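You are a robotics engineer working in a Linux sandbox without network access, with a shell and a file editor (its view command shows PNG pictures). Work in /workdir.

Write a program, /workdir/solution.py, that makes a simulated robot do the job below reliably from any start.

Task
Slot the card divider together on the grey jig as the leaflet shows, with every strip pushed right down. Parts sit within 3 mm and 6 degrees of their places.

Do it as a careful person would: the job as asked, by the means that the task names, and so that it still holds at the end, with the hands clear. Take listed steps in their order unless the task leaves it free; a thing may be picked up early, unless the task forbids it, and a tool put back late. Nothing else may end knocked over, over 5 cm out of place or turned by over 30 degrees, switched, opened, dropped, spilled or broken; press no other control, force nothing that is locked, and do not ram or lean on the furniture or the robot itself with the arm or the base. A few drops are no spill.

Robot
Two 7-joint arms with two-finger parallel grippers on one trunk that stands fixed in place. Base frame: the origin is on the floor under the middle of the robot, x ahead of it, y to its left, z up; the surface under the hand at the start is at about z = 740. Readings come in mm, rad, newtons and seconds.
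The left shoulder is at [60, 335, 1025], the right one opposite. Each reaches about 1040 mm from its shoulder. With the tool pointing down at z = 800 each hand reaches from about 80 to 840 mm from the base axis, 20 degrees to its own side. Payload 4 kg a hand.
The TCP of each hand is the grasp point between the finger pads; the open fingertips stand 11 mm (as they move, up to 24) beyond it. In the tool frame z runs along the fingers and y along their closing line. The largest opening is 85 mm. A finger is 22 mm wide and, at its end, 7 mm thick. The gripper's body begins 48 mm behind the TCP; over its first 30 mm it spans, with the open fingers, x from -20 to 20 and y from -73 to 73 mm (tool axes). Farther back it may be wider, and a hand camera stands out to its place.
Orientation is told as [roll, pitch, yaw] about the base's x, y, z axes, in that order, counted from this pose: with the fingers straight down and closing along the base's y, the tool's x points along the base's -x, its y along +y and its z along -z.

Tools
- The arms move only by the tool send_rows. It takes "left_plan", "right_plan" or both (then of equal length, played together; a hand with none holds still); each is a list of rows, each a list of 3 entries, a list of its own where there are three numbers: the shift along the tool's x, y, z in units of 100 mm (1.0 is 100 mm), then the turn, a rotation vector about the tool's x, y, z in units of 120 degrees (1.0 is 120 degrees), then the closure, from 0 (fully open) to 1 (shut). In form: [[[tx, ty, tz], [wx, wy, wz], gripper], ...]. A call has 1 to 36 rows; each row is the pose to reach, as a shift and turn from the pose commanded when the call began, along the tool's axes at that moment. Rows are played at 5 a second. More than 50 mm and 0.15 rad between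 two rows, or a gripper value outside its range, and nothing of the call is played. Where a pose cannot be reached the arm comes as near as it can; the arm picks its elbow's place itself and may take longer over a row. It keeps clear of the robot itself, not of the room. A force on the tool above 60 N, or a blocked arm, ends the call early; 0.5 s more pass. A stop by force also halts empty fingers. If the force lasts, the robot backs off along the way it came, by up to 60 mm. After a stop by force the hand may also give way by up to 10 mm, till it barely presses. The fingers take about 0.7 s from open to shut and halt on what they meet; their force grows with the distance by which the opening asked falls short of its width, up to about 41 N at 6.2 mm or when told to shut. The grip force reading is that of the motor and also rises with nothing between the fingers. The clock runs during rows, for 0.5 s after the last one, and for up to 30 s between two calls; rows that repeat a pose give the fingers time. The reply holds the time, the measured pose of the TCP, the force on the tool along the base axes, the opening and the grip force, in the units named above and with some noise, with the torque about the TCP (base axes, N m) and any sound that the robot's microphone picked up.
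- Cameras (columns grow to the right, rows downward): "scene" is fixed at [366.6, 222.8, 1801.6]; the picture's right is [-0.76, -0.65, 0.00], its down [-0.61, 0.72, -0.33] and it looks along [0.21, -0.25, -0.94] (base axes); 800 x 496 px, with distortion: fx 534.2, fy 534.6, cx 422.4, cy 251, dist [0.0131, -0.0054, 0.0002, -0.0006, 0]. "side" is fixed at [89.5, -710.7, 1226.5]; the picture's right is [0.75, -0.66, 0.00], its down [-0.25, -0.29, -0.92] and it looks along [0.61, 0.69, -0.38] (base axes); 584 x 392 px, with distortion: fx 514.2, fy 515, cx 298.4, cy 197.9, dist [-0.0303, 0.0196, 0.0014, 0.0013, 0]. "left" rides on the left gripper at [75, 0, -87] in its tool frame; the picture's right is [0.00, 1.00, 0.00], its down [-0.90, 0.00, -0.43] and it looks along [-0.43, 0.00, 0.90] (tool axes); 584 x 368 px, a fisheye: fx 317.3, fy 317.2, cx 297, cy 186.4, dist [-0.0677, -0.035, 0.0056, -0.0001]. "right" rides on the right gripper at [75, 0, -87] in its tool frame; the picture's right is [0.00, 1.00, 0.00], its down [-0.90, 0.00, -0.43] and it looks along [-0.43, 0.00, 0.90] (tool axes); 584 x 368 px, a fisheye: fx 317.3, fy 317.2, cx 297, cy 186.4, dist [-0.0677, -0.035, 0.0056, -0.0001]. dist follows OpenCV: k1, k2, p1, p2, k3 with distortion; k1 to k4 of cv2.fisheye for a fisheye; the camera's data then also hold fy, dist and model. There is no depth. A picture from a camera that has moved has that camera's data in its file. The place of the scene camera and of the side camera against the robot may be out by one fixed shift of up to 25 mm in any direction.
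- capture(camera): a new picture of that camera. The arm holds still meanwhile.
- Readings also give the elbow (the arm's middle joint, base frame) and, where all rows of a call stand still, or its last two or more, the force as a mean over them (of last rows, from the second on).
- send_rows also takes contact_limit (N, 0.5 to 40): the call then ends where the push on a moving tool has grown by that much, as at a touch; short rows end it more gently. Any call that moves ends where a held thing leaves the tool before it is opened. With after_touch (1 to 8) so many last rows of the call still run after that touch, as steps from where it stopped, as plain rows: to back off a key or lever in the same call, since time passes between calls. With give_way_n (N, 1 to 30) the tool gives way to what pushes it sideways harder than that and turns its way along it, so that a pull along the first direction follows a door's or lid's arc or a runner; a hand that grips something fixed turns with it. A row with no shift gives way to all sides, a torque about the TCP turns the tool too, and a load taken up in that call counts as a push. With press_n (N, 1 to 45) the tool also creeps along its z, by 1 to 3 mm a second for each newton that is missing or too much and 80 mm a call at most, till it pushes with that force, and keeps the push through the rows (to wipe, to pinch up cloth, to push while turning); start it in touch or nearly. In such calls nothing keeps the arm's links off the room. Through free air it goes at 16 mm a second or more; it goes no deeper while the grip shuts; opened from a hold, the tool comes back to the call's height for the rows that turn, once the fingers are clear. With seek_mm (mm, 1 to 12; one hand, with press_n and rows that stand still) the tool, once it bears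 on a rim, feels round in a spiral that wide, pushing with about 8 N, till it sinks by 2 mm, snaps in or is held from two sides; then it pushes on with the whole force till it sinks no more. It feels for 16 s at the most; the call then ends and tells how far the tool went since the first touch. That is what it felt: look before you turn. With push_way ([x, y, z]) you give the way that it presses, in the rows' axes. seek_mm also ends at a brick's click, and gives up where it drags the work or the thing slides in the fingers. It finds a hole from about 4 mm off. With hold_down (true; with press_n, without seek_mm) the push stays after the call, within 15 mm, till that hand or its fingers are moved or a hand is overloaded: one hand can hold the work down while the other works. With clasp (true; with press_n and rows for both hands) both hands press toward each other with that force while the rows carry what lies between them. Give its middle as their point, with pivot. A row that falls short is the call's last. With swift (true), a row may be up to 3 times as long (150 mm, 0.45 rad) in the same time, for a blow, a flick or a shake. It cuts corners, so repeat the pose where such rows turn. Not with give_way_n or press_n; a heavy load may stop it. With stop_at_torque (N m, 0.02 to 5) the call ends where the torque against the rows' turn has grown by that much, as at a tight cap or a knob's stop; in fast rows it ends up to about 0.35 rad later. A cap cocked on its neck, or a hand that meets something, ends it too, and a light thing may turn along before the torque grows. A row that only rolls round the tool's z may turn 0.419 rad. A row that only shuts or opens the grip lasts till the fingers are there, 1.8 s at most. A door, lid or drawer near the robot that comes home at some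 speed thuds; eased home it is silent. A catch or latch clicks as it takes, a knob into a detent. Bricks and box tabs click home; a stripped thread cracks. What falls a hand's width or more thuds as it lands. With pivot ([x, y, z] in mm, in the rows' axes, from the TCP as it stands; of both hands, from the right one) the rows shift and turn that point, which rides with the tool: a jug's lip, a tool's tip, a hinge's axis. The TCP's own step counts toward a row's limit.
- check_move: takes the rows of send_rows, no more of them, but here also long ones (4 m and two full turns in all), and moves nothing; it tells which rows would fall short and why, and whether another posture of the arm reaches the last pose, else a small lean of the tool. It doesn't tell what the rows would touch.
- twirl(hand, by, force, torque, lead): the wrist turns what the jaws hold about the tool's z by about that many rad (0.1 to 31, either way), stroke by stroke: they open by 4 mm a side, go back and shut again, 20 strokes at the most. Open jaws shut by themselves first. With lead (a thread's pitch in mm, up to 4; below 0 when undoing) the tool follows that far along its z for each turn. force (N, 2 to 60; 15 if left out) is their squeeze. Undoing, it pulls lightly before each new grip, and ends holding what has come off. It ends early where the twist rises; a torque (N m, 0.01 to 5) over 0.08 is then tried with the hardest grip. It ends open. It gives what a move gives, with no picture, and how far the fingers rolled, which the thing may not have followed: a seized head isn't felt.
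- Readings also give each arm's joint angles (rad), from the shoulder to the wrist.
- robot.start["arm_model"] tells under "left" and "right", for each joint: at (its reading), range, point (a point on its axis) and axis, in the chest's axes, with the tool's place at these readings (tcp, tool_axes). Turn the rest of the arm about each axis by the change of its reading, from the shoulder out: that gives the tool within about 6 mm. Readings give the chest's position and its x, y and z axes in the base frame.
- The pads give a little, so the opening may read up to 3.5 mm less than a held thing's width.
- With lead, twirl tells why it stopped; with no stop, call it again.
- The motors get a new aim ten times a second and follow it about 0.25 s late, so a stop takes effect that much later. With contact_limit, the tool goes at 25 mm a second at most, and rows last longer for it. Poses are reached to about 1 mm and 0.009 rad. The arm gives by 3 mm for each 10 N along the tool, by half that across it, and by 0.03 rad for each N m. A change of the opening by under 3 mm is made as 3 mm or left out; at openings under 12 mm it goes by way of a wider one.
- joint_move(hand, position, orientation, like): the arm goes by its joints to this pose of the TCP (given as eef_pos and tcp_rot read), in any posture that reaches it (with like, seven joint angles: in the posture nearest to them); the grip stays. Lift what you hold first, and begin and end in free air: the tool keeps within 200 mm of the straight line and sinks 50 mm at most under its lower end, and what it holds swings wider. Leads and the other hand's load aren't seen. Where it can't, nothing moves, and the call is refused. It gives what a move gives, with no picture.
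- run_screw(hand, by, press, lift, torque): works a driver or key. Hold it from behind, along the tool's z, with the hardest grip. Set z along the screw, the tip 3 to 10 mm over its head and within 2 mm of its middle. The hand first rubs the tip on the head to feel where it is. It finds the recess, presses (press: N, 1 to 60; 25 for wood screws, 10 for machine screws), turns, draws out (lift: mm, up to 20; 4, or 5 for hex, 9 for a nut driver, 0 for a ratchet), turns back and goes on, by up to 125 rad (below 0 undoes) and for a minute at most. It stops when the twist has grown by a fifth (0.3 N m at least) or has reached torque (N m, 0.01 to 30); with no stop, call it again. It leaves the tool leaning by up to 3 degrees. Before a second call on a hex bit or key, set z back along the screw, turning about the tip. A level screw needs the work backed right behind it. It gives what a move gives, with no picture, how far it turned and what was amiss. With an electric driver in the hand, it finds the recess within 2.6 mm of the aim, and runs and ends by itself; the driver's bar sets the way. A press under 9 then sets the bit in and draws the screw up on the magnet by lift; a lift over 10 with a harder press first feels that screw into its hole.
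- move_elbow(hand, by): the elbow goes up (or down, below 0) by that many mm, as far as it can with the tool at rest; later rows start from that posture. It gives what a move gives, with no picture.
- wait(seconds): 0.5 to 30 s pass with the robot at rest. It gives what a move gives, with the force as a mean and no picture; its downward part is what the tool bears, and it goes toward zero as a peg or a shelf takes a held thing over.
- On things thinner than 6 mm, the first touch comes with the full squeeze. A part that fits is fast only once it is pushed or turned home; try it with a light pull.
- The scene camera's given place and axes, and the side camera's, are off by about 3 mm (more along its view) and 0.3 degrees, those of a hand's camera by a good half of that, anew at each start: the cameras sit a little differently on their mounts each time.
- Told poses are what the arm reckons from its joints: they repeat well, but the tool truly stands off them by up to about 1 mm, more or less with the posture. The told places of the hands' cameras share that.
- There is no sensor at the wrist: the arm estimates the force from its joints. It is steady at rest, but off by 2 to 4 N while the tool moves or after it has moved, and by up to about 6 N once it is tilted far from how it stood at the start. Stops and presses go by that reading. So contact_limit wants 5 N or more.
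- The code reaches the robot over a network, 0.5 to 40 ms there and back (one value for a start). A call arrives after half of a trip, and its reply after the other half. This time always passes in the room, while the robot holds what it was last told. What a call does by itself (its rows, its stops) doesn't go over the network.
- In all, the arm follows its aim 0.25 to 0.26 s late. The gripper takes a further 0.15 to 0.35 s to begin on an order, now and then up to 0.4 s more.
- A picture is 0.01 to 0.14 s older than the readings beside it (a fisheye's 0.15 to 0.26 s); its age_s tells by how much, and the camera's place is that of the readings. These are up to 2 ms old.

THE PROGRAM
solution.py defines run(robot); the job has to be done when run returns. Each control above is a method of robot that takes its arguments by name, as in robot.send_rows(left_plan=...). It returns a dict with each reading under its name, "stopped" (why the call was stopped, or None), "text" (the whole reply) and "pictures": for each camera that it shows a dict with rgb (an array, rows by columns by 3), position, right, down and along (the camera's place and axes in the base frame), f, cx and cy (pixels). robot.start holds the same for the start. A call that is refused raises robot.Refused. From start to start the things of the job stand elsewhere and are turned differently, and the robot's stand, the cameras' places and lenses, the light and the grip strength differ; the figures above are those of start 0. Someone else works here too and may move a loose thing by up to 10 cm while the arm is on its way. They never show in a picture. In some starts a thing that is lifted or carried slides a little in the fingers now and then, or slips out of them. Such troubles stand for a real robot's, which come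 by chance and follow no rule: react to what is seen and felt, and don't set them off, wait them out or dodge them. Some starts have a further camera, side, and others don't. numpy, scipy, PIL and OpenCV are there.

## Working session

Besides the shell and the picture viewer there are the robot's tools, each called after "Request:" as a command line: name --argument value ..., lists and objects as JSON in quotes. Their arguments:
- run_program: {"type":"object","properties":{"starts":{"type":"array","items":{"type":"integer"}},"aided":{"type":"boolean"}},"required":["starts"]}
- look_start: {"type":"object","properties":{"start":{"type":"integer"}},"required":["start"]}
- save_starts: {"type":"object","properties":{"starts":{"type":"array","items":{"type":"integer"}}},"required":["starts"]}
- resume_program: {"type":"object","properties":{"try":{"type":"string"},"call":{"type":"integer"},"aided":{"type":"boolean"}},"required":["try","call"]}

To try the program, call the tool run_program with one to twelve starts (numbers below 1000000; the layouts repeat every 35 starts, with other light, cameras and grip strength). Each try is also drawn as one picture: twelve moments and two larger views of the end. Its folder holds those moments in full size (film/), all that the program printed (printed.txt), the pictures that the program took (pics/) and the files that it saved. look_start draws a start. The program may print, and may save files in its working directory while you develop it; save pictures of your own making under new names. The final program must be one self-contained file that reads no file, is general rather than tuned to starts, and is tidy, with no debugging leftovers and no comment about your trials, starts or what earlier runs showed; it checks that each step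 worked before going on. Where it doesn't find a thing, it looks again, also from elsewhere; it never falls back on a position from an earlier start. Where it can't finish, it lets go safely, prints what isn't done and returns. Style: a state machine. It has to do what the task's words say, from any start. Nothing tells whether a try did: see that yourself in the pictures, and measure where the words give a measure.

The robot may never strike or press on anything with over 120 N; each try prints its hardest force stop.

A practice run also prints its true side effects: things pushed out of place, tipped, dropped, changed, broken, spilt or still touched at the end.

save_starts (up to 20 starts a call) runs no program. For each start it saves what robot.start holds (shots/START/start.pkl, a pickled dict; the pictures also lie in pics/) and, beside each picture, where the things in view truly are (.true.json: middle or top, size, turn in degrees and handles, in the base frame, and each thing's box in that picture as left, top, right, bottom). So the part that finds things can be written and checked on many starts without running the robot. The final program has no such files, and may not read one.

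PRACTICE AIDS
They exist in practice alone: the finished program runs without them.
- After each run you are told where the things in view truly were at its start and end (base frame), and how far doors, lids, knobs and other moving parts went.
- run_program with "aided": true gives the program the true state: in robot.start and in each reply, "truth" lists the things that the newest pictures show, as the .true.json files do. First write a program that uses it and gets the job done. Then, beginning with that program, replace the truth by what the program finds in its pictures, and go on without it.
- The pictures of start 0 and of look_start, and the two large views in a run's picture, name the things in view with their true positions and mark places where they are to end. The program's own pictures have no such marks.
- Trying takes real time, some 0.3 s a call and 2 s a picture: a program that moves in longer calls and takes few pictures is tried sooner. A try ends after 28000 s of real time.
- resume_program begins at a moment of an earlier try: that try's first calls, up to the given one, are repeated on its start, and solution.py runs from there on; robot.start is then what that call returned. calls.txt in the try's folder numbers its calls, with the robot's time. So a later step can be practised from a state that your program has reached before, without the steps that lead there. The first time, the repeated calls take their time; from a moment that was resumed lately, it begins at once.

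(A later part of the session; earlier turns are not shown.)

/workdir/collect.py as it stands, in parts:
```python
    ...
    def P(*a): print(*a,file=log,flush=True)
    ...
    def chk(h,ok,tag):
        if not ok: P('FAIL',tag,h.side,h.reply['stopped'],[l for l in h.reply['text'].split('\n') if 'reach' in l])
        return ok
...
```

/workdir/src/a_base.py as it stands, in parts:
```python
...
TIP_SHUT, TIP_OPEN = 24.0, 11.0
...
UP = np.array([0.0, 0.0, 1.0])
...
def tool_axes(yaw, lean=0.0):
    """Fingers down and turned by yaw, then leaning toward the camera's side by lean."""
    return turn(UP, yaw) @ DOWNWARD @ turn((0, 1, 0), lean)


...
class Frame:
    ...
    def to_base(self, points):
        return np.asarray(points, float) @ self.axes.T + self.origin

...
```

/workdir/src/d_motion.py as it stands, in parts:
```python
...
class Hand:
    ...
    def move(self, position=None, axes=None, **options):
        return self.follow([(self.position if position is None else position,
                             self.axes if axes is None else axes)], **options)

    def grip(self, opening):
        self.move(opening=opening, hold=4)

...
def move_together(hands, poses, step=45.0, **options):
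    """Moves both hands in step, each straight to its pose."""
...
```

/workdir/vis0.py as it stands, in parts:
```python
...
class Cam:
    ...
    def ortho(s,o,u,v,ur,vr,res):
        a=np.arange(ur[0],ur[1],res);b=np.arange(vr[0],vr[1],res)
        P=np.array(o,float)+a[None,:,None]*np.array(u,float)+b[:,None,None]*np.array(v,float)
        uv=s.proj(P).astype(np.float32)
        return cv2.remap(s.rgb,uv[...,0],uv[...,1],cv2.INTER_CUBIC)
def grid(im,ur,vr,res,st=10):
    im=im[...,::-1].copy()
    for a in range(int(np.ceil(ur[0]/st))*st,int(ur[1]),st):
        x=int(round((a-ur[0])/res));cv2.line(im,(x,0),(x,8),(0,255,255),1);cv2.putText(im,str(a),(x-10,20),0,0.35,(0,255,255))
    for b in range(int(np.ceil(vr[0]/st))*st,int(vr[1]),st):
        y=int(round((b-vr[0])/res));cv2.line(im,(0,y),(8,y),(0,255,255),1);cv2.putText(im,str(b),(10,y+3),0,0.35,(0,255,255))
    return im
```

```bash
cd /workdir; ls; cat src/a_base.py src/d_motion.py
```

```text
collect.py
e.py
ex1.py
ex2.py
ex3.py
ex4.py
ex5.py
ex6.py
lib0.py
m1.py
m2.py
mont.py
pics
runs
shots
solution.py
src
start0
summ.py
v
vis0.py
"""Slots the card divider together on its jig, in the order that the leaflet shows.

Lengths are in mm and angles in rad. The jig and the stands have their own frames:
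y along the long strips, x across them and away from the robot, z up from the table.
"""
from dataclasses import dataclass

import cv2
import numpy as np
from scipy import ndimage, optimize
from scipy.spatial.transform import Rotation

# ---------------------------------------------------------------- the parts

TABLE_Z = 740.0
PITCH = 38.0
STRIP_HEIGHT = 70.0
STRIP_THICKNESS = 3.0
JIG_HALF = (107.5, 145.0)
JIG_FLOOR = 20.0
FORK_TOP, WALL_TOP = 43.0, 46.0
FORK_END, WALL_IN, WALL_OUT, WALL_HALF = 107.0, 128.5, 138.5, 91.0
STAND_FLOOR, HOLDER_TOP = 6.0, 30.0


@dataclass(frozen=True)
class Kind:
    """A kind of strip, with its stand and the way in which it is handled."""
    name: str
    length: float
    slots: tuple
    slots_up: bool
    places: tuple
    stand_half: tuple
    holder_y: float
    hand: str
    pick_yaw: float
    place_yaw: float
    grip_offset: float
    hover: float

    @property
    def rows(self):
        return PITCH * (np.arange(len(self.places)) - (len(self.places) - 1) / 2)


# `places` lists the offsets on the jig in the leaflet's order. `grip_offset` is how far from the
# strip's middle it is held, toward the hand's camera. `hover` is the height that it has to clear.
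LONG = Kind("long", 254.0, (-95, -57, -19, 19, 57, 95), True, (76, 38, 0, -38, -76),
            (100.0, 135.0), 75.0, "left", np.pi / 2, np.pi / 2, 0.0, WALL_TOP)
SHORT = Kind("short", 208.0, (-76, -38, 0, 38, 76), False, (95, -95, 57, 19, -19, -57),
             (117.5, 112.5), 58.0, "right", -np.pi / 2, np.pi, 19.0, JIG_FLOOR + STRIP_HEIGHT)

# ---------------------------------------------------------------- the robot

SHOULDER = {"left": np.array([60.0, 335.0, 1025.0]), "right": np.array([60.0, -335.0, 1025.0])}
WRIST_BACK = 309.0
EASY_REACH = 720.0
FULL_OPENING = 85.0
TIP_SHUT, TIP_OPEN = 24.0, 11.0
CAMERA_IN_TOOL = np.array([75.0, 0.0, -87.0])
CAMERA_LEAN = 0.445
GRIP_DEPTH = 1.0
UP = np.array([0.0, 0.0, 1.0])
DOWNWARD = np.diag([-1.0, 1.0, -1.0])


class Trouble(Exception):
    """A step cannot be completed."""


# ---------------------------------------------------------------- geometry

def turn(axis, angle):
    return Rotation.from_rotvec(np.asarray(axis, float) * angle).as_matrix()


def unit(vector):
    return vector / np.linalg.norm(vector)


def wrap(angle, period=2 * np.pi):
    return (angle + period / 2) % period - period / 2


def tool_axes(yaw, lean=0.0):
    """Fingers down and turned by yaw, then leaning toward the camera's side by lean."""
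    return turn(UP, yaw) @ DOWNWARD @ turn((0, 1, 0), lean)


def wrist_distance(side, position, axes):
    return np.linalg.norm(position - WRIST_BACK * axes[:, 2] - SHOULDER[side], axis=-1)


@dataclass
class Frame:
    """Where a thing stands on the table."""
    x: float
    y: float
    yaw: float
    z: float = TABLE_Z

    @property
    def axes(self):
        c, s = np.cos(self.yaw), np.sin(self.yaw)
        return np.array([[c, -s, 0.0], [s, c, 0.0], [0.0, 0.0, 1.0]])

    @property
    def origin(self):
        return np.array([self.x, self.y, self.z])

    def to_base(self, points):
        return np.asarray(points, float) @ self.axes.T + self.origin

    def to_local(self, points):
        return (np.asarray(points, float) - self.origin) @ self.axes

    def shifted(self, shift):
        return Frame(self.x + shift[0], self.y + shift[1], self.yaw, self.z)


# ---------------------------------------------------------------- moving

class Hand:
    """One arm, moved by absolute poses; it keeps track of the pose that was last commanded."""

    def __init__(self, robot, side):
        self.robot, self.side = robot, side
        self.take(robot.start)
        self.position, self.axes = self.at, self.at_axes
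        self.opening = FULL_OPENING

    def take(self, reply):
        self.reply = reply
        self.at = np.array(reply[self.side + "_eef_pos"], float)
        self.at_axes = Rotation.from_euler("xyz", reply[self.side + "_tcp_rot"]).as_matrix() @ DOWNWARD
        self.force = np.array(reply[self.side + "_contact_force"], float)
        self.width = reply[self.side + "_grip_width"]

    @property
    def holding(self):
        return self.opening == 0 and 1.5 < self.width < 6.0

    def rows(self, poses, step, turn_step=0.13):
        """Rows that lead from the commanded pose through the given ones."""
        rows, position, axes = [], self.position, self.axes
        for goal, goal_axes in poses:
            twist = Rotation.from_matrix(goal_axes @ axes.T).as_rotvec()
            count = int(np.ceil(max(np.linalg.norm(goal - position) / step, np.linalg.norm(twist) / turn_step, 1)))
            for share in np.arange(1, count + 1) / count:
                shift = self.axes.T @ (position + share * (goal - position) - self.position)
                spin = Rotation.from_matrix(self.axes.T @ turn(twist, share) @ axes).as_rotvec()
                rows.append([(shift / 100).tolist(), (spin / np.radians(120)).tolist(),
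                             1 - self.opening / FULL_OPENING])
            position, axes = goal, goal_axes
        return rows

    def arrive(self, reply, position, axes):
        """Books the end of a call; tells whether it ran to its last row."""
        self.take(reply)
        whole = not reply["stopped"] and f"{self.side} hand out of reach" not in reply["text"]
        self.position, self.axes = (position, axes) if whole else (self.at, self.at_axes)
        return whole

    def follow(self, poses, opening=None, step=45.0, hold=0, **options):
        if opening is not None:
            self.opening = opening
        poses = [(np.asarray(position, float), axes) for position, axes in poses]
        rows = self.rows(poses, step)
        rows += [rows[-1]] * hold
        if len(rows) > 36:
            if len(poses) == 1:
                half = Rotation.from_matrix(poses[0][1] @ self.axes.T).as_rotvec()
                poses.insert(0, ((self.position + poses[0][0]) / 2, turn(half, 0.5) @ self.axes))
            middle = len(poses) // 2
            return (self.follow(poses[:middle], step=step, **options)
                    and self.follow(poses[middle:], step=step, hold=hold, **options))
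        return self.arrive(self.robot.send_rows(**{self.side + "_plan": rows}, **options), *poses[-1])

    def move(self, position=None, axes=None, **options):
        return self.follow([(self.position if position is None else position,
                             self.axes if axes is None else axes)], **options)

    def grip(self, opening):
        self.move(opening=opening, hold=4)

    def rise_to(self, z, **options):
        return self.move(np.array([*self.position[:2], max(z, self.position[2])]), **options)

    def settle(self, position, axes, tolerance=0.4):
        """In free air: steps on till the measured pose is the wanted one."""
        for _ in range(3):
            error = Rotation.from_matrix(axes @ self.at_axes.T).magnitude()
            if np.linalg.norm(position - self.at) < tolerance and error < tolerance / 140:
                break
            self.position, self.axes = self.at, self.at_axes
            self.move(position, axes, hold=1)

    def look(self):
        return View(self.robot.capture(camera=self.side)["pictures"][self.side])


def move_together(hands, poses, step=45.0, **options):
    """Moves both hands in step, each straight to its pose."""
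    count = max(len(hand.rows([pose], step)) for hand, pose in zip(hands, poses))
    plans = {}
    for hand, pose in zip(hands, poses):
        shift, spin, closure = hand.rows([pose], step)[-1]
        plans[hand.side + "_plan"] = [[[v * k / count for v in shift], [v * k / count for v in spin], closure]
                                      for k in range(1, count + 1)]
    reply = hands[0].robot.send_rows(**plans, **options)
    return all([hand.arrive(reply, *pose) for hand, pose in zip(hands, poses)])
```

```bash
cd /workdir; cat collect.py; cat vis0.py; cat mont.py; ls runs; ls runs/009_start13
```

```text
import pickle
def run(robot):
    log=open('log.txt','w');shots=[]
    def P(*a): print(*a,file=log,flush=True)
    H={s:Hand(robot,s) for s in('left','right')};L,R=H['left'],H['right']
    def cap(h,tag,**kw):
        r=robot.capture(camera=h.side);shots.append(dict(tag=tag,pic=r['pictures'][h.side],truth=r['truth'],at=h.at,axes=h.at_axes,side=h.side,**kw));return r
    def T(name,r=None):
        r=r or robot.capture(camera='scene');return [t for t in r['truth'] if t['name']==name]
    def F(t): return Frame(t['centre'][0],t['centre'][1],np.radians(t['yaw']+90))
    def chk(h,ok,tag):
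        if not ok: P('FAIL',tag,h.side,h.reply['stopped'],[l for l in h.reply['text'].split('\n') if 'reach' in l])
        return ok
    for h,sg,like in((L,1,[0.1,0.5,-0.4,1.4,0.2,1.3,-0.5]),(R,-1,[0.1,0.5,-0.4,1.4,0.2,1.3,0.5])):
        P(h.side,h.reply[h.side+'_joint angles'])
        ax=tool_axes(np.pi,CAMERA_LEAN);p=np.array([600,sg*260,1020.])
        r=robot.joint_move(hand=h.side,position=p.tolist(),orientation=Rotation.from_matrix(ax@DOWNWARD).as_euler('xyz').tolist(),like=like)
        h.arrive(r,p,ax);h.move(hold=1);P(h.side,h.reply[h.side+'_joint angles'],h.at,r['time_s'])
    rl=cap(L,'survey');rr=cap(R,'survey')
    jig=F((T('divider jig',rl) or T('divider jig',rr))[0]);home=jig
    stands={LONG:F(T('long strip stand',rl)[0]),SHORT:F(T('short strip stand',rr)[0])};homes=dict(stands)
    def far(j): return max(wrist_distance('left',j.to_base([76,0,140]),DOWNWARD),wrist_distance('right',j.to_base([19,95,180]),DOWNWARD))
    pull=next(d for d in range(0,300,2) if far(jig.shifted([-d,0]))<EASY_REACH);P('pull',pull)
    if pull:
        ax=tool_axes(np.pi);g=[jig.to_base([-76,s*122.7,54]) for s in(1,-1)]
        L.opening=R.opening=46
        chk(L,move_together([L,R],[(p+60*UP,ax) for p in g]),'over');chk(L,move_together([L,R],[(p,ax) for p in g],step=15),'down')
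        L.grip(0);R.grip(0);P('w',L.width,R.width,L.force,R.force)
        chk(L,move_together([L,R],[(p-[pull+4,0,0],ax) for p in g],step=10),'drag');P('F',L.force,R.force,L.at-L.position,R.at-R.position)
        move_together([L,R],[(p-[pull,0,0],ax) for p in g],step=10)
        L.grip(46);R.grip(46);move_together([L,R],[(h.position+130*UP,ax) for h in(L,R)])
    R.move([420,-470,1000],tool_axes(-np.pi/2));P('jig',T('divider jig')[0]['centre'],T('divider jig',R.reply)[0]['yaw'])
    def overhead(h,point,yaw,height):
        ax=tool_axes(yaw,CAMERA_LEAN);p=point+height*UP-ax@CAMERA_IN_TOOL
        while wrist_distance(h.side,p,ax)>EASY_REACH: p=p+5*unit((SHOULDER[h.side]-p+WRIST_BACK*ax[:,2])*[1,1,0])
        chk(h,h.move(p,ax,opening=85,hold=2),'overhead')
    for kind in(LONG,SHORT):
        h=H[kind.hand];name=kind.name+' divider strip';i=0;att=0
        overhead(h,F(T('divider jig',h.reply)[0]).to_base([0,0,90]),np.pi,215);cap(h,'jig',kind=kind.name,n=0)
        while i<len(kind.places) and att<9:
            att+=1;st=stands[kind]
            overhead(h,st.to_base([kind.rows[i],0,76]),kind.pick_yaw,230);r=cap(h,'stand',kind=kind.name,n=i)
            ts=[t for t in T(name,r) if t['tilt']<4 and 812<t['foot_top_z'][1]<819 and abs(st.to_local(t['centre'])[0]-kind.rows[i])<10]
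            if not ts: P('lost');break
            f=F(ts[0]);ax=tool_axes(f.yaw+kind.pick_yaw);p=f.to_base([0,0,76-GRIP_DEPTH])+kind.grip_offset*ax[:,0]
            chk(h,h.follow([(p+45*UP,ax)],opening=22) and h.move(p,step=15),'descend');h.grip(0)
            cap(h,'grip',kind=kind.name,n=i)
            need=next(d for d in range(0,200,2) if wrist_distance(h.side,st.shifted([-d,0]).to_base([kind.rows[-1],0,175])+kind.grip_offset*ax[:,0],DOWNWARD)<EASY_REACH)
            if need>4:
                p=p-[need,0,0];h.move(p,step=10);stands[kind]=st.shifted([-need,0]);P('stand drag',need,T(kind.name+' strip stand',h.reply)[:1])
            jig=F(T('divider jig',h.reply)[0]) if T('divider jig',h.reply) else F(T('divider jig')[0]);off=kind.places[i]
            ax2=tool_axes(jig.yaw+kind.place_yaw);q=jig.to_base([off,0,89] if kind is LONG else [0,off,89])+kind.grip_offset*ax2[:,0]
            z=TABLE_Z+89+20+70 if kind is SHORT or (i>0 and False) else TABLE_Z+89+50
            mid=np.array([min(p[0],q[0]),p[1],z]) if q[0]<p[0] else np.array([p[0],q[1],z])
            way=[(np.array([*p[:2],z]),ax)]+([(mid,ax2)] if kind is LONG else [])+[(np.array([*q[:2],z]),ax2)]
            ok=chk(h,h.follow(way,hold=2),'carry')
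            if ok:
                r=cap(h,'hover',kind=kind.name,n=i);t=min(T(name,r),key=lambda t:np.linalg.norm(t['centre']-h.at))
                rel=h.at_axes.T@(t['centre']-h.at)
                if abs(rel[2]-34)>2 or t['tilt']>0: P('slid',rel,t['tilt'])
                q2=q+(kind.hover-JIG_FLOOR+4+max(0,rel[2]-34))*UP;h.move(q2,step=15,hold=1);e0=h.at-q2,Rotation.from_matrix(h.at_axes@ax2.T).as_rotvec();h.settle(q2,ax2)
                e1=h.at-q2,Rotation.from_matrix(h.at_axes@ax2.T).as_rotvec()
                h.move(q-8*UP,step=5,contact_limit=8);P(kind.name,i,np.round(e0[0],1),np.round(e0[1],3),np.round(e1[0],1),np.round(e1[1],3),'end',np.round(h.at-q,1),h.force,h.reply[h.side+'_joint angles'])
                h.grip(14);h.rise_to(TABLE_Z+135,step=20);i+=1
                if i in(1,3,5,6): overhead(h,jig.to_base([0,0,90]),kind.place_yaw,215);cap(h,'jig',kind=kind.name,n=i)
            else: h.rise_to(TABLE_Z+160)
        h.move([420,470 if kind is LONG else -470,1000],tool_axes(np.pi))
    for name,h,hm,half,zt in(('long strip stand',L,homes[LONG],LONG.stand_half[0],2),('short strip stand',R,homes[SHORT],SHORT.stand_half[0],2),('divider jig',L if home.y>0 else R,home,JIG_HALF[0],8)):
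        t=T(name)
        if not t: P('unseen',name);continue
        f=F(t[0]);d=hm.x-f.x
        if d<8: continue
        overhead(h,f.to_base([0,0,76]),np.pi,230);cap(h,'back',kind=name)
        ax=tool_axes(f.yaw+np.pi,0.5);tip=ax@[11,0,TIP_OPEN];p=f.to_base([-half,0,zt+1])-tip
        h.move(p+[-12,0,140],ax,opening=85);h.move(p+[-12,0,0],step=20);P('pre',h.force,h.at)
        chk(h,h.move(p+[d+(7 if zt>4 else 1),0,0],step=10),'push');P('push',h.force,h.at-h.position)
        h.move(h.position+[-25,0,0],step=15);h.move(h.position+[-20,0,160]);P(name,hm,T(name)[:1])
        h.move([420,470 if h is L else -470,1000],tool_axes(np.pi))
    pickle.dump(shots,open('shots.pkl','wb'))
import numpy as np, cv2, pickle
from scipy.ndimage import map_coordinates
class Cam:
    def __init__(s,pic):
        s.rgb=pic['rgb'];s.p=np.array(pic['position'],float)
        M=np.array([pic['right'],pic['down'],pic['along']],float).T
        U,_,V=np.linalg.svd(M);s.R=U@V
        s.f=np.array([pic['f'],pic.get('fy',pic['f'])]);s.c=np.array([pic['cx'],pic['cy']]);s.d=np.array(pic.get('dist',[0]*5));s.fish=pic.get('model')=='fisheye'
    def proj(s,P):
        Q=(np.asarray(P,float)-s.p)@s.R
        if s.fish:
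            r=np.hypot(Q[...,0],Q[...,1])+1e-9;t=np.arctan2(r,Q[...,2]);t2=t*t;k=s.d
            td=t*(1+t2*(k[0]+t2*(k[1]+t2*(k[2]+t2*k[3]))))
            return Q[...,:2]*(td/r)[...,None]*s.f+s.c
        x=Q[...,0]/Q[...,2];y=Q[...,1]/Q[...,2];r2=x*x+y*y;k1,k2,p1,p2,k3=s.d
        a=1+r2*(k1+r2*(k2+r2*k3))
        return np.stack([x*a+2*p1*x*y+p2*(r2+2*x*x),y*a+p1*(r2+2*y*y)+2*p2*x*y],-1)*s.f+s.c
    def ortho(s,o,u,v,ur,vr,res):
        a=np.arange(ur[0],ur[1],res);b=np.arange(vr[0],vr[1],res)
        P=np.array(o,float)+a[None,:,None]*np.array(u,float)+b[:,None,None]*np.array(v,float)
        uv=s.proj(P).astype(np.float32)
        return cv2.remap(s.rgb,uv[...,0],uv[...,1],cv2.INTER_CUBIC)
def grid(im,ur,vr,res,st=10):
    im=im[...,::-1].copy()
    for a in range(int(np.ceil(ur[0]/st))*st,int(ur[1]),st):
        x=int(round((a-ur[0])/res));cv2.line(im,(x,0),(x,8),(0,255,255),1);cv2.putText(im,str(a),(x-10,20),0,0.35,(0,255,255))
    for b in range(int(np.ceil(vr[0]/st))*st,int(vr[1]),st):
        y=int(round((b-vr[0])/res));cv2.line(im,(0,y),(8,y),(0,255,255),1);cv2.putText(im,str(b),(10,y+3),0,0.35,(0,255,255))
    return im
import sys,cv2,numpy as np
def mont(files,out,cols,scale=1.0,crop=None):
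    ims=[cv2.imread(f) for f in files]
    if crop: ims=[i[crop[1]:crop[3],crop[0]:crop[2]] for i in ims]
    ims=[cv2.resize(i,None,fx=scale,fy=scale,interpolation=cv2.INTER_CUBIC if scale>1 else cv2.INTER_AREA) for i in ims]
    h=max(i.shape[0] for i in ims);w=max(i.shape[1] for i in ims)
    rows=(len(ims)+cols-1)//cols
    M=np.zeros((rows*h,cols*w,3),np.uint8)
    for k,i in enumerate(ims):
        M[k//cols*h:k//cols*h+i.shape[0],k%cols*w:k%cols*w+i.shape[1]]=i
    cv2.imwrite(out,M)
if __name__=='__main__':
    out,cols,scale=sys.argv[1],int(sys.argv[2]),float(sys.argv[3])
    fs=sys.argv[4:];crop=None
    if ',' in fs[0]: crop=[int(x) for x in fs[0].split(',')];fs=fs[1:]
    mont(fs,out,cols,scale,crop)
003_start0
004_start1
005_start1
006_start17
007_start17
007_start28
007_start33
007_start52
007_start63
007_start68
008_start103
008_start138
008_start17
008_start68
009_start13
009_start3
calls.txt
film
film.png
log.txt
pics
printed.txt
shots.pkl
solution.py
```

View /workdir/start0/pics/000_scene.png

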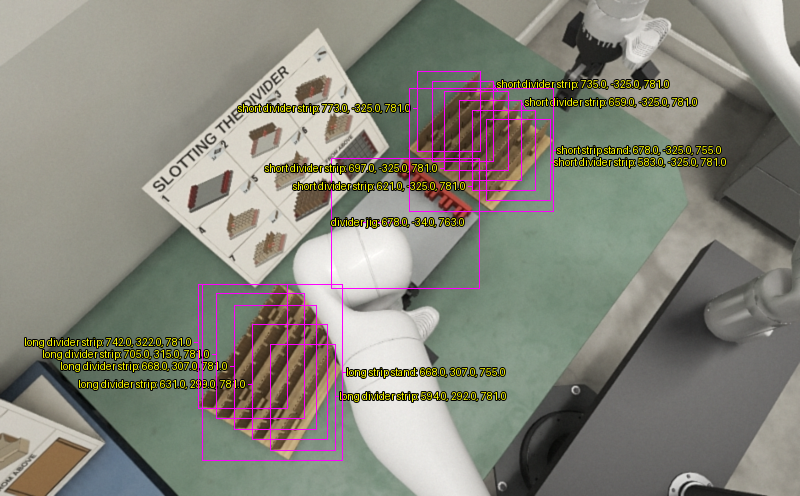

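```bash
cd /workdir; cat runs/009_start13/log.txt | cut -c1-260 | head -20; cat runs/009_start13/calls.txt | head -24 | cut -c1-200; ls runs/009_start13/pics | head -60; python3 - <<'E'
import pickle
s=pickle.load(open('runs/009_start13/shots.pkl','rb'))
print([(x['tag'],x['side'],x.get('kind'),x.get('n')) for x in s])
print(s[0]['truth'])
print({k:v for k,v in s[0]['pic'].items() if k!='rgb'})
E
```

```text
left [0.007, 0.48, 0.833, 1.4, -0.353, 1.414, -2.32]
left [-0.347, 0.389, -0.717, 1.67, 0.532, 0.791, -0.585] [ 600.2  260.  1020.1] 5.7
right [0.693, 0.443, 1.197, 1.395, -0.41, 1.573, -2.674]
right [0.258, 0.3, 0.122, 1.688, 0.042, 0.716, -0.173] [ 600.  -260.3 1020.2] 14.5
pull 224
w 32.8 32.8 [ 1.7 -0.1 -2.1] [-0.1 -1.7 -0.6]
FAIL drag left stopped in row 15 (left hand): the held thing left the tool; the commanded pose is now the measured one []
F [ 0.3 -1.4 -0.1] [-1.7 -2.8  0.5] [0. 0. 0.] [0. 0. 0.]
jig [630.0, -133.0, 763.0] -90.0
stand drag 74 [{'name': 'long strip stand', 'centre': [659.0, 190.0, 755.0], 'size': [270.0, 200.0, 30.0], 'yaw': -89.0, 'tilt': 0, 'foot_top_z': [740.0, 770.0]}]
FAIL carry left None ['left hand out of reach, approached as far as the arm can: row 11 (row 11: joint 4 at its end (1 is at the shoulder); short by 15.0 mm and 0.0 rad)']
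lost
stand drag 76 [{'name': 'short strip stand', 'centre': [652.0, -425.0, 755.0], 'size': [225.0, 235.0, 30.0], 'yaw': -90.0, 'tilt': 0, 'foot_top_z': [740.0, 770.0]}]
short 0 [-0.5  0.9  2.6] [-0.003  0.002  0.002] [-0.1  0.3 -0.8] [-0.002  0.    -0.   ] end [-0.5  0.4 24.9] [-0.6 -1.3 -0.5] [0.435, 1.007, -0.068, 0.845, 0.063, 1.292, -0.489]
short 1 [ 0.3 -0.3  0.2] [0. 0. 0.] [ 0.4 -0.5 -0.7] [0. 0. 0.] end [ 0.5 -0.5  0. ] [-0.6 -1.1  1.3] [-0.073, 0.948, -0.522, 1.189, 0.468, 1.122, -0.468]
short 2 [ 0.6 -0.2 -0.3] [ 0.003  0.002 -0.004] [-0.4 -0.1  0.2] [0.004 0.    0.004] end [ 0.1 -0.1 21.6] [ 0.6 -2.5 -0.3] [0.192, 1.031, -0.569, 0.934, 0.499, 1.29, -0.656]
short 3 [-0.9 -0.2  0. ] [-0.002 -0.002  0.002] [ 0.1 -0.3 -0.1] [0.009 0.003 0.002] end [ 0.9  0.1 21.9] [-1.  -0.9  0.2] [0.063, 1.04, -0.737, 1.005, 0.637, 1.297, -0.689]
slid [-18.14303279  -0.2214249   35.72703923] 1
short 4 [-0.4  0.5  0.5] [-0.007 -0.004 -0.002] [-0.1 -0.5  0.4] [ 0.002 -0.007 -0.002] end [ 0.8 -0.2 18.2] [-0.3 -3.8 -1.9] [-0.038, 1.04, -0.819, 1.086, 0.721, 1.278, -0.703]
short 5 [-0.5  0.1  0.2] [ 0.001 -0.    -0.006] [ 0.  -0.2  0.1] [ 0.002 -0.002 -0.006] end [ 1.   0.3 11.2] [-1.2 -2.1  1.7] [-0.162, 1.094, -0.99, 1.129, 0.873, 1.321, -0.737]
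1 5.7 s joint_move
2 6.6 s send_rows
3 14.5 s joint_move
4 15.4 s send_rows
5 15.4 s capture
6 15.4 s capture
7 17.6 s send_rows
8 18.9 s send_rows
9 20.8 s send_rows
10 22.7 s send_rows
11 26.1 s send_rows
12 28.4 s send_rows
13 30.4 s send_rows
14 32.8 s send_rows
15 34.0 s send_rows
16 37.1 s send_rows
17 37.1 s capture
18 39.1 s send_rows
19 39.1 s capture
20 42.6 s send_rows
21 42.6 s capture
22 44.4 s send_rows
23 45.5 s send_rows
24 47.6 s send_rows
000_left.json
000_left.png
000_right.json
000_right.png
000_scene.json
000_scene.png
000_side.json
000_side.png
007_left.json
007_left.png
008_right.json
008_right.png
022_scene.json
022_scene.png
024_left.json
024_left.png
027_left.json
027_left.png
032_left.json
032_left.png
039_left.json
039_left.png
043_right.json
043_right.png
045_right.json
045_right.png
050_right.json
050_right.png
054_right.json
054_right.png
065_right.json
065_right.png
068_right.json
068_right.png
072_right.json
072_right.png
075_right.json
075_right.png
086_right.json
086_right.png
090_right.json
090_right.png
093_right.json
093_right.png
103_right.json
103_right.png
106_right.json
106_right.png
110_right.json
110_right.png
113_right.json
113_right.png
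123_right.json
123_right.png
128_right.json
128_right.png
130_right.json
130_right.png
140_right.json
140_right.png
[('survey', 'left', None, None), ('survey', 'right', None, None), ('jig', 'left', 'long', 0), ('stand', 'left', 'long', 0), ('grip', 'left', 'long', 0), ('stand', 'left', 'long', 0), ('jig', 'right', 'short', 0), ('stand', 'right', 'short', 0), ('grip', 'right', 'short', 0), ('hover', 'right', 'short', 0), ('jig', 'right', 'short', 1), ('stand', 'right', 'short', 1), ('grip', 'right', 'short', 1), ('hover', 'right', 'short', 1), ('stand', 'right', 'short', 2), ('grip', 'right', 'short', 2), ('hover', 'right', 'short', 2), ('jig', 'right', 'short', 3), ('stand', 'right', 'short', 3), ('grip', 'right', 'short', 3), ('hover', 'right', 'short', 3), ('stand', 'right', 'short', 4), ('grip', 'right', 'short', 4), ('hover', 'right', 'short', 4), ('jig', 'right', 'short', 5), ('stand', 'right', 'short', 5), ('grip', 'right', 'short', 5), ('hover', 'right', 'short', 5), ('jig', 'right', 'short', 6), ('back', 'left', 'long strip stand', None), ('back', 'right', 'short strip stand', None), ('back', 'right', 'divider jig', None)]
[{'name': 'divider jig', 'centre': [728.0, -134.0, 763.0], 'size': [290.0, 215.0, 46.0], 'yaw': -90.0, 'tilt': 0, 'foot_top_z': [740.0, 786.0]}, {'name': 'long divider strip', 'centre': [657.0, 189.0, 781.0], 'size': [254.0, 3.0, 70.0], 'yaw': -89.0, 'tilt': 0, 'foot_top_z': [746.0, 816.0]}, {'name': 'long divider strip', 'centre': [695.0, 189.0, 781.0], 'size': [254.0, 3.0, 70.0], 'yaw': -89.0, 'tilt': 0, 'foot_top_z': [746.0, 816.0]}, {'name': 'long divider strip', 'centre': [733.0, 190.0, 781.0], 'size': [254.0, 3.0, 70.0], 'yaw': -89.0, 'tilt': 0, 'foot_top_z': [746.0, 816.0]}, {'name': 'long divider strip', 'centre': [771.0, 190.0, 781.0],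 'size': [254.0, 3.0, 70.0], 'yaw': -89.0, 'tilt': 0, 'foot_top_z': [746.0, 816.0]}, {'name': 'long divider strip', 'centre': [809.0, 190.0, 781.0], 'size': [254.0, 3.0, 70.0], 'yaw': -89.0, 'tilt': 0, 'foot_top_z': [746.0, 816.0]}, {'name': 'short divider strip', 'centre': [633.0, -425.0, 781.0], 'size': [208.0, 3.0, 70.0], 'yaw': -90.0, 'tilt': 0, 'foot_top_z': [746.0, 816.0]}, {'name': 'short divider strip', 'centre': [671.0, -425.0, 781.0], 'size': [208.0, 3.0, 70.0], 'yaw': -90.0, 'tilt': 0, 'foot_top_z': [746.0, 816.0]}, {'name': 'short divider strip', 'centre': [709.0, -425.0, 781.0], 'size': [208.0, 3.0, 70.0], 'yaw': -90.0, 'tilt': 0, 'foot_top_z': [746.0, 816.0]}, {'name': 'short divider strip', 'centre': [747.0, -425.0, 781.0], 'size': [208.0, 3.0, 70.0], 'yaw': -90.0, 'tilt': 0, 'foot_top_z': [746.0, 816.0]}, {'name': 'short divider strip', 'centre': [785.0, -425.0, 781.0], 'size': [208.0, 3.0, 70.0], 'yaw': -90.0, 'tilt': 0, 'foot_top_z': [746.0, 816.0]}, {'name': 'short divider strip', 'centre': [823.0, -425.0, 781.0], 'size': [208.0, 3.0, 70.0], 'yaw': -90.0, 'tilt': 0, 'foot_top_z': [746.0, 816.0]}, {'name': 'long strip stand', 'centre': [733.0, 190.0, 755.0], 'size': [270.0, 200.0, 30.0], 'yaw': -89.0, 'tilt': 0, 'foot_top_z': [740.0, 770.0]}, {'name': 'short strip stand', 'centre': [728.0, -425.0, 755.0], 'size': [225.0, 235.0, 30.0], 'yaw': -90.0, 'tilt': 0, 'foot_top_z': [740.0, 770.0]}, {'name': 'divider leaflet', 'centre': [970.0, -98.0, 873.0], 'size': [420.0, 193.0, 265.0], 'yaw': -90.0, 'tilt': 0, 'foot_top_z': [740.0, 1005.0]}]
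{'position': array([ 629.9,  260.1, 1131.8]), 'right': array([ 9.0e-04, -1.0e+00,  2.1e-03]), 'down': array([-1.0e+00, -9.0e-04, -3.3e-03]), 'along': array([ 0.0033, -0.0021, -1.    ]), 'f': 317.3, 'cx': 297.0, 'cy': 186.4, 'fy': 317.2, 'dist': array([-0.0677, -0.035 ,  0.0056, -0.0001]), 'model': 'fisheye', 'age_s': 0.238}
```

```bash
cd /workdir; cat > dump.py <<'E'
import sys,pickle,cv2,numpy as np
def sheet(ims,out,cols,scale=1.0):
    ims=[cv2.resize(i,None,fx=scale,fy=scale,interpolation=cv2.INTER_CUBIC if scale>1 else cv2.INTER_AREA) for i in ims]
    h=max(i.shape[0] for i in ims);w=max(i.shape[1] for i in ims);rows=(len(ims)+cols-1)//cols
    M=np.zeros((rows*h,cols*w,3),np.uint8)
    for k,i in enumerate(ims):
        if i.ndim==2: i=np.dstack([i]*3)
        M[k//cols*h:k//cols*h+i.shape[0],k%cols*w:k%cols*w+i.shape[1]]=i[...,::-1]
    cv2.imwrite(out,M)
if __name__=='__main__':
    s=pickle.load(open(sys.argv[1]+'/shots.pkl','rb'))
    if len(sys.argv)==2: print([(i,x['tag'],x['side'][0],x.get('n')) for i,x in enumerate(s)])
    else: sheet([s[int(i)]['pic']['rgb'] for i in sys.argv[4:]],'v/a.png',int(sys.argv[2]),float(sys.argv[3]))
E
python3 dump.py runs/009_start3; python3 dump.py runs/009_start3 2 1 0 1 2 3 4 5
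```

```text
[(0, 'survey', 'l', None), (1, 'survey', 'r', None), (2, 'jig', 'l', 0), (3, 'stand', 'l', 0), (4, 'grip', 'l', 0), (5, 'hover', 'l', 0), (6, 'jig', 'l', 1), (7, 'stand', 'l', 1), (8, 'grip', 'l', 1), (9, 'hover', 'l', 1), (10, 'stand', 'l', 2), (11, 'grip', 'l', 2), (12, 'hover', 'l', 2), (13, 'jig', 'l', 3), (14, 'stand', 'l', 3), (15, 'grip', 'l', 3), (16, 'hover', 'l', 3), (17, 'stand', 'l', 4), (18, 'grip', 'l', 4), (19, 'hover', 'l', 4), (20, 'jig', 'l', 5), (21, 'jig', 'r', 0), (22, 'stand', 'r', 0), (23, 'grip', 'r', 0), (24, 'stand', 'r', 0), (25, 'back', 'l', None), (26, 'back', 'r', None), (27, 'back', 'l', None)]
```

View /workdir/v/a.png

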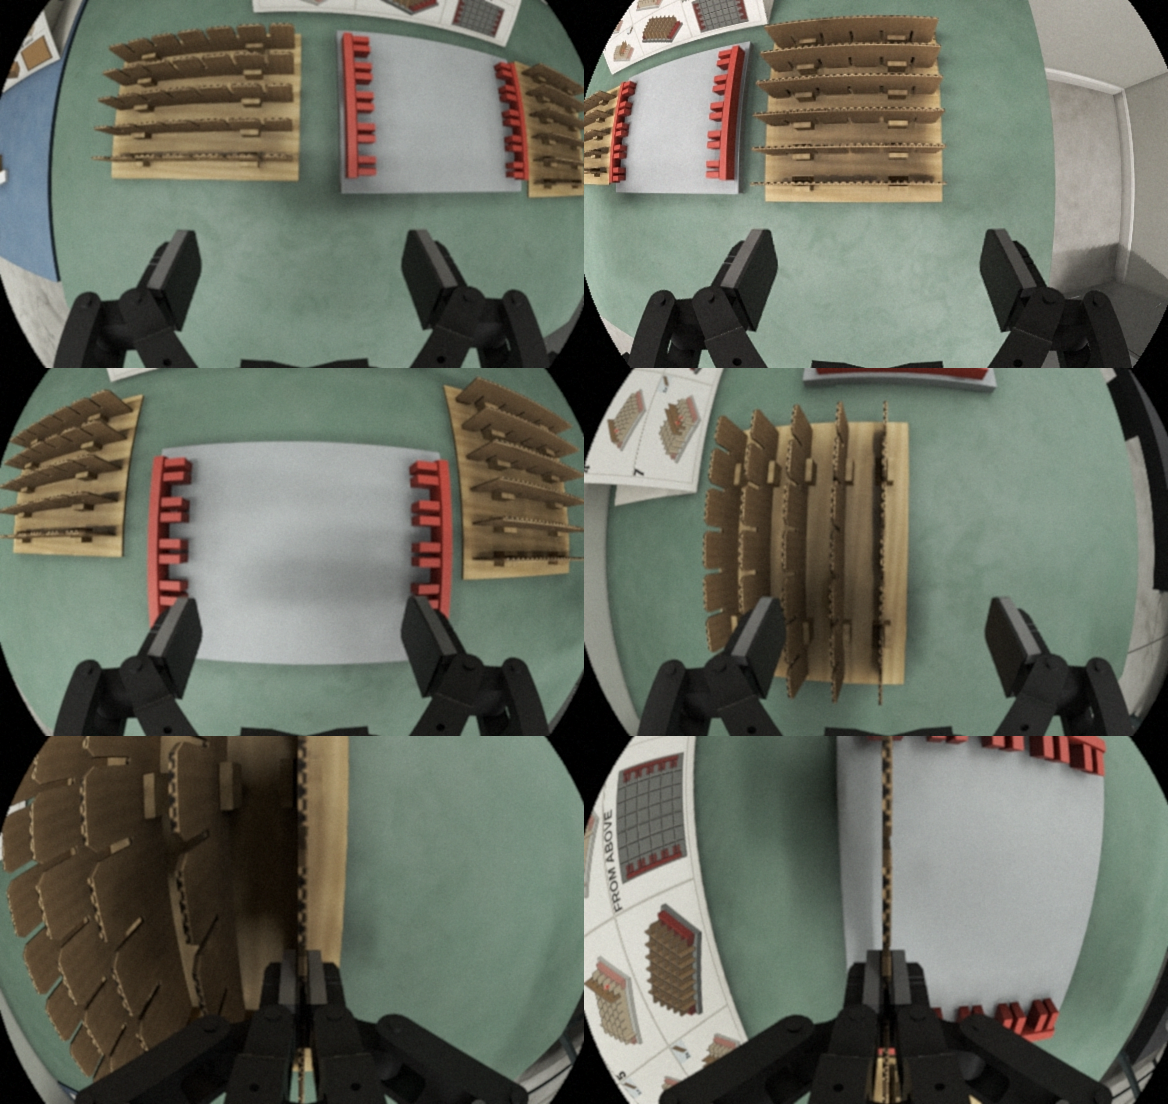

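```bash
cd /workdir; cat > t1.py <<'E'
import pickle,numpy as np,cv2
from vis0 import *
from dump import sheet
ims=[]
for run,idx in(('009_start3',[4,5,8,9,19]),('009_start13',[8,9,12,13,16,23])):
    s=pickle.load(open(f'runs/{run}/shots.pkl','rb'))
    for i in idx:
        x=s[i];c=Cam(x['pic']);A=x['axes']
        im=c.ortho(x['at']-1*A[:,2],A[:,0],A[:,1],(-110,100),(-9,9),0.17)
        im=np.clip(im*1.6,0,255).astype(np.uint8)
        ims.append(grid(im,(-110,100),(-9,9),0.17)[...,::-1])
sheet(ims,'v/a.png',1)
E
python3 t1.py
```

```text
(no output)
```

View /workdir/v/a.png

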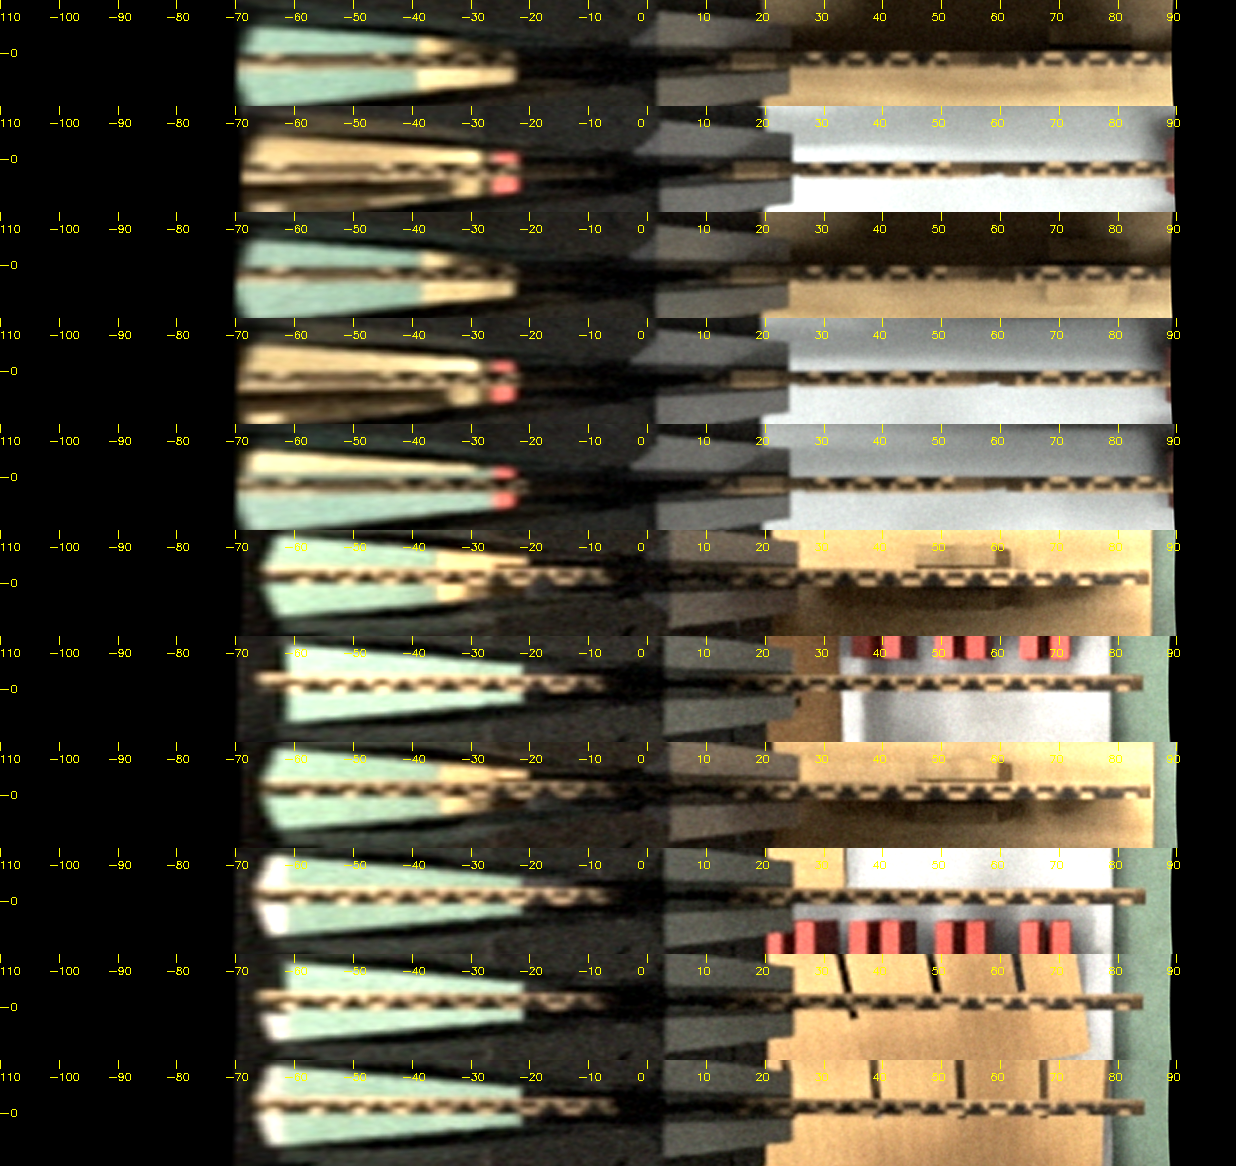

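```bash
cd /workdir; python3 - <<'E'
s=open('collect.py').read()
a=s.index("        ax=tool_axes(np.pi);g=");b=s.index("    R.move([420,-470,1000]")
s=s[:a]+'''        axs=[tool_axes(-np.pi/2),tool_axes(np.pi/2)];g=[jig.to_base([-76,s*113,54]) for s in(1,-1)]
        L.opening=R.opening=31
        chk(L,move_together([L,R],[(p+60*UP,ax) for p,ax in zip(g,axs)]),'over');chk(L,move_together([L,R],list(zip(g,axs)),step=15),'down')
        L.grip(0);R.grip(0);P('w',L.width,R.width,L.force,R.force)
        for part in (0.5,1):
            chk(L,move_together([L,R],[(p-[pull*part,0,0],ax) for p,ax in zip(g,axs)],step=10),'drag');P('F',L.force,R.force,L.at-L.position,R.at-R.position,L.width,R.width)
        L.grip(31);R.grip(31);move_together([L,R],[(h.position+130*UP,h.axes) for h in(L,R)])
        L.move([420,400,1000],tool_axes(np.pi));R.move([420,-400,1000],tool_axes(np.pi))
'''+s[b:]
s=s.replace("ax=tool_axes(f.yaw+np.pi,0.5);tip=ax@[11,0,TIP_OPEN];p=f.to_base([-half,0,zt+1])-tip","ax=tool_axes(f.yaw+np.pi,0.5 if zt>4 else 0);tip=ax@[11,0,TIP_OPEN];p=f.to_base([-half,0,14.5 if zt>4 else 2.5])-tip")
open('collect.py','w').write(s)
E
cat src/a_base.py src/d_motion.py collect.py > solution.py
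```

```text
(no output)
```

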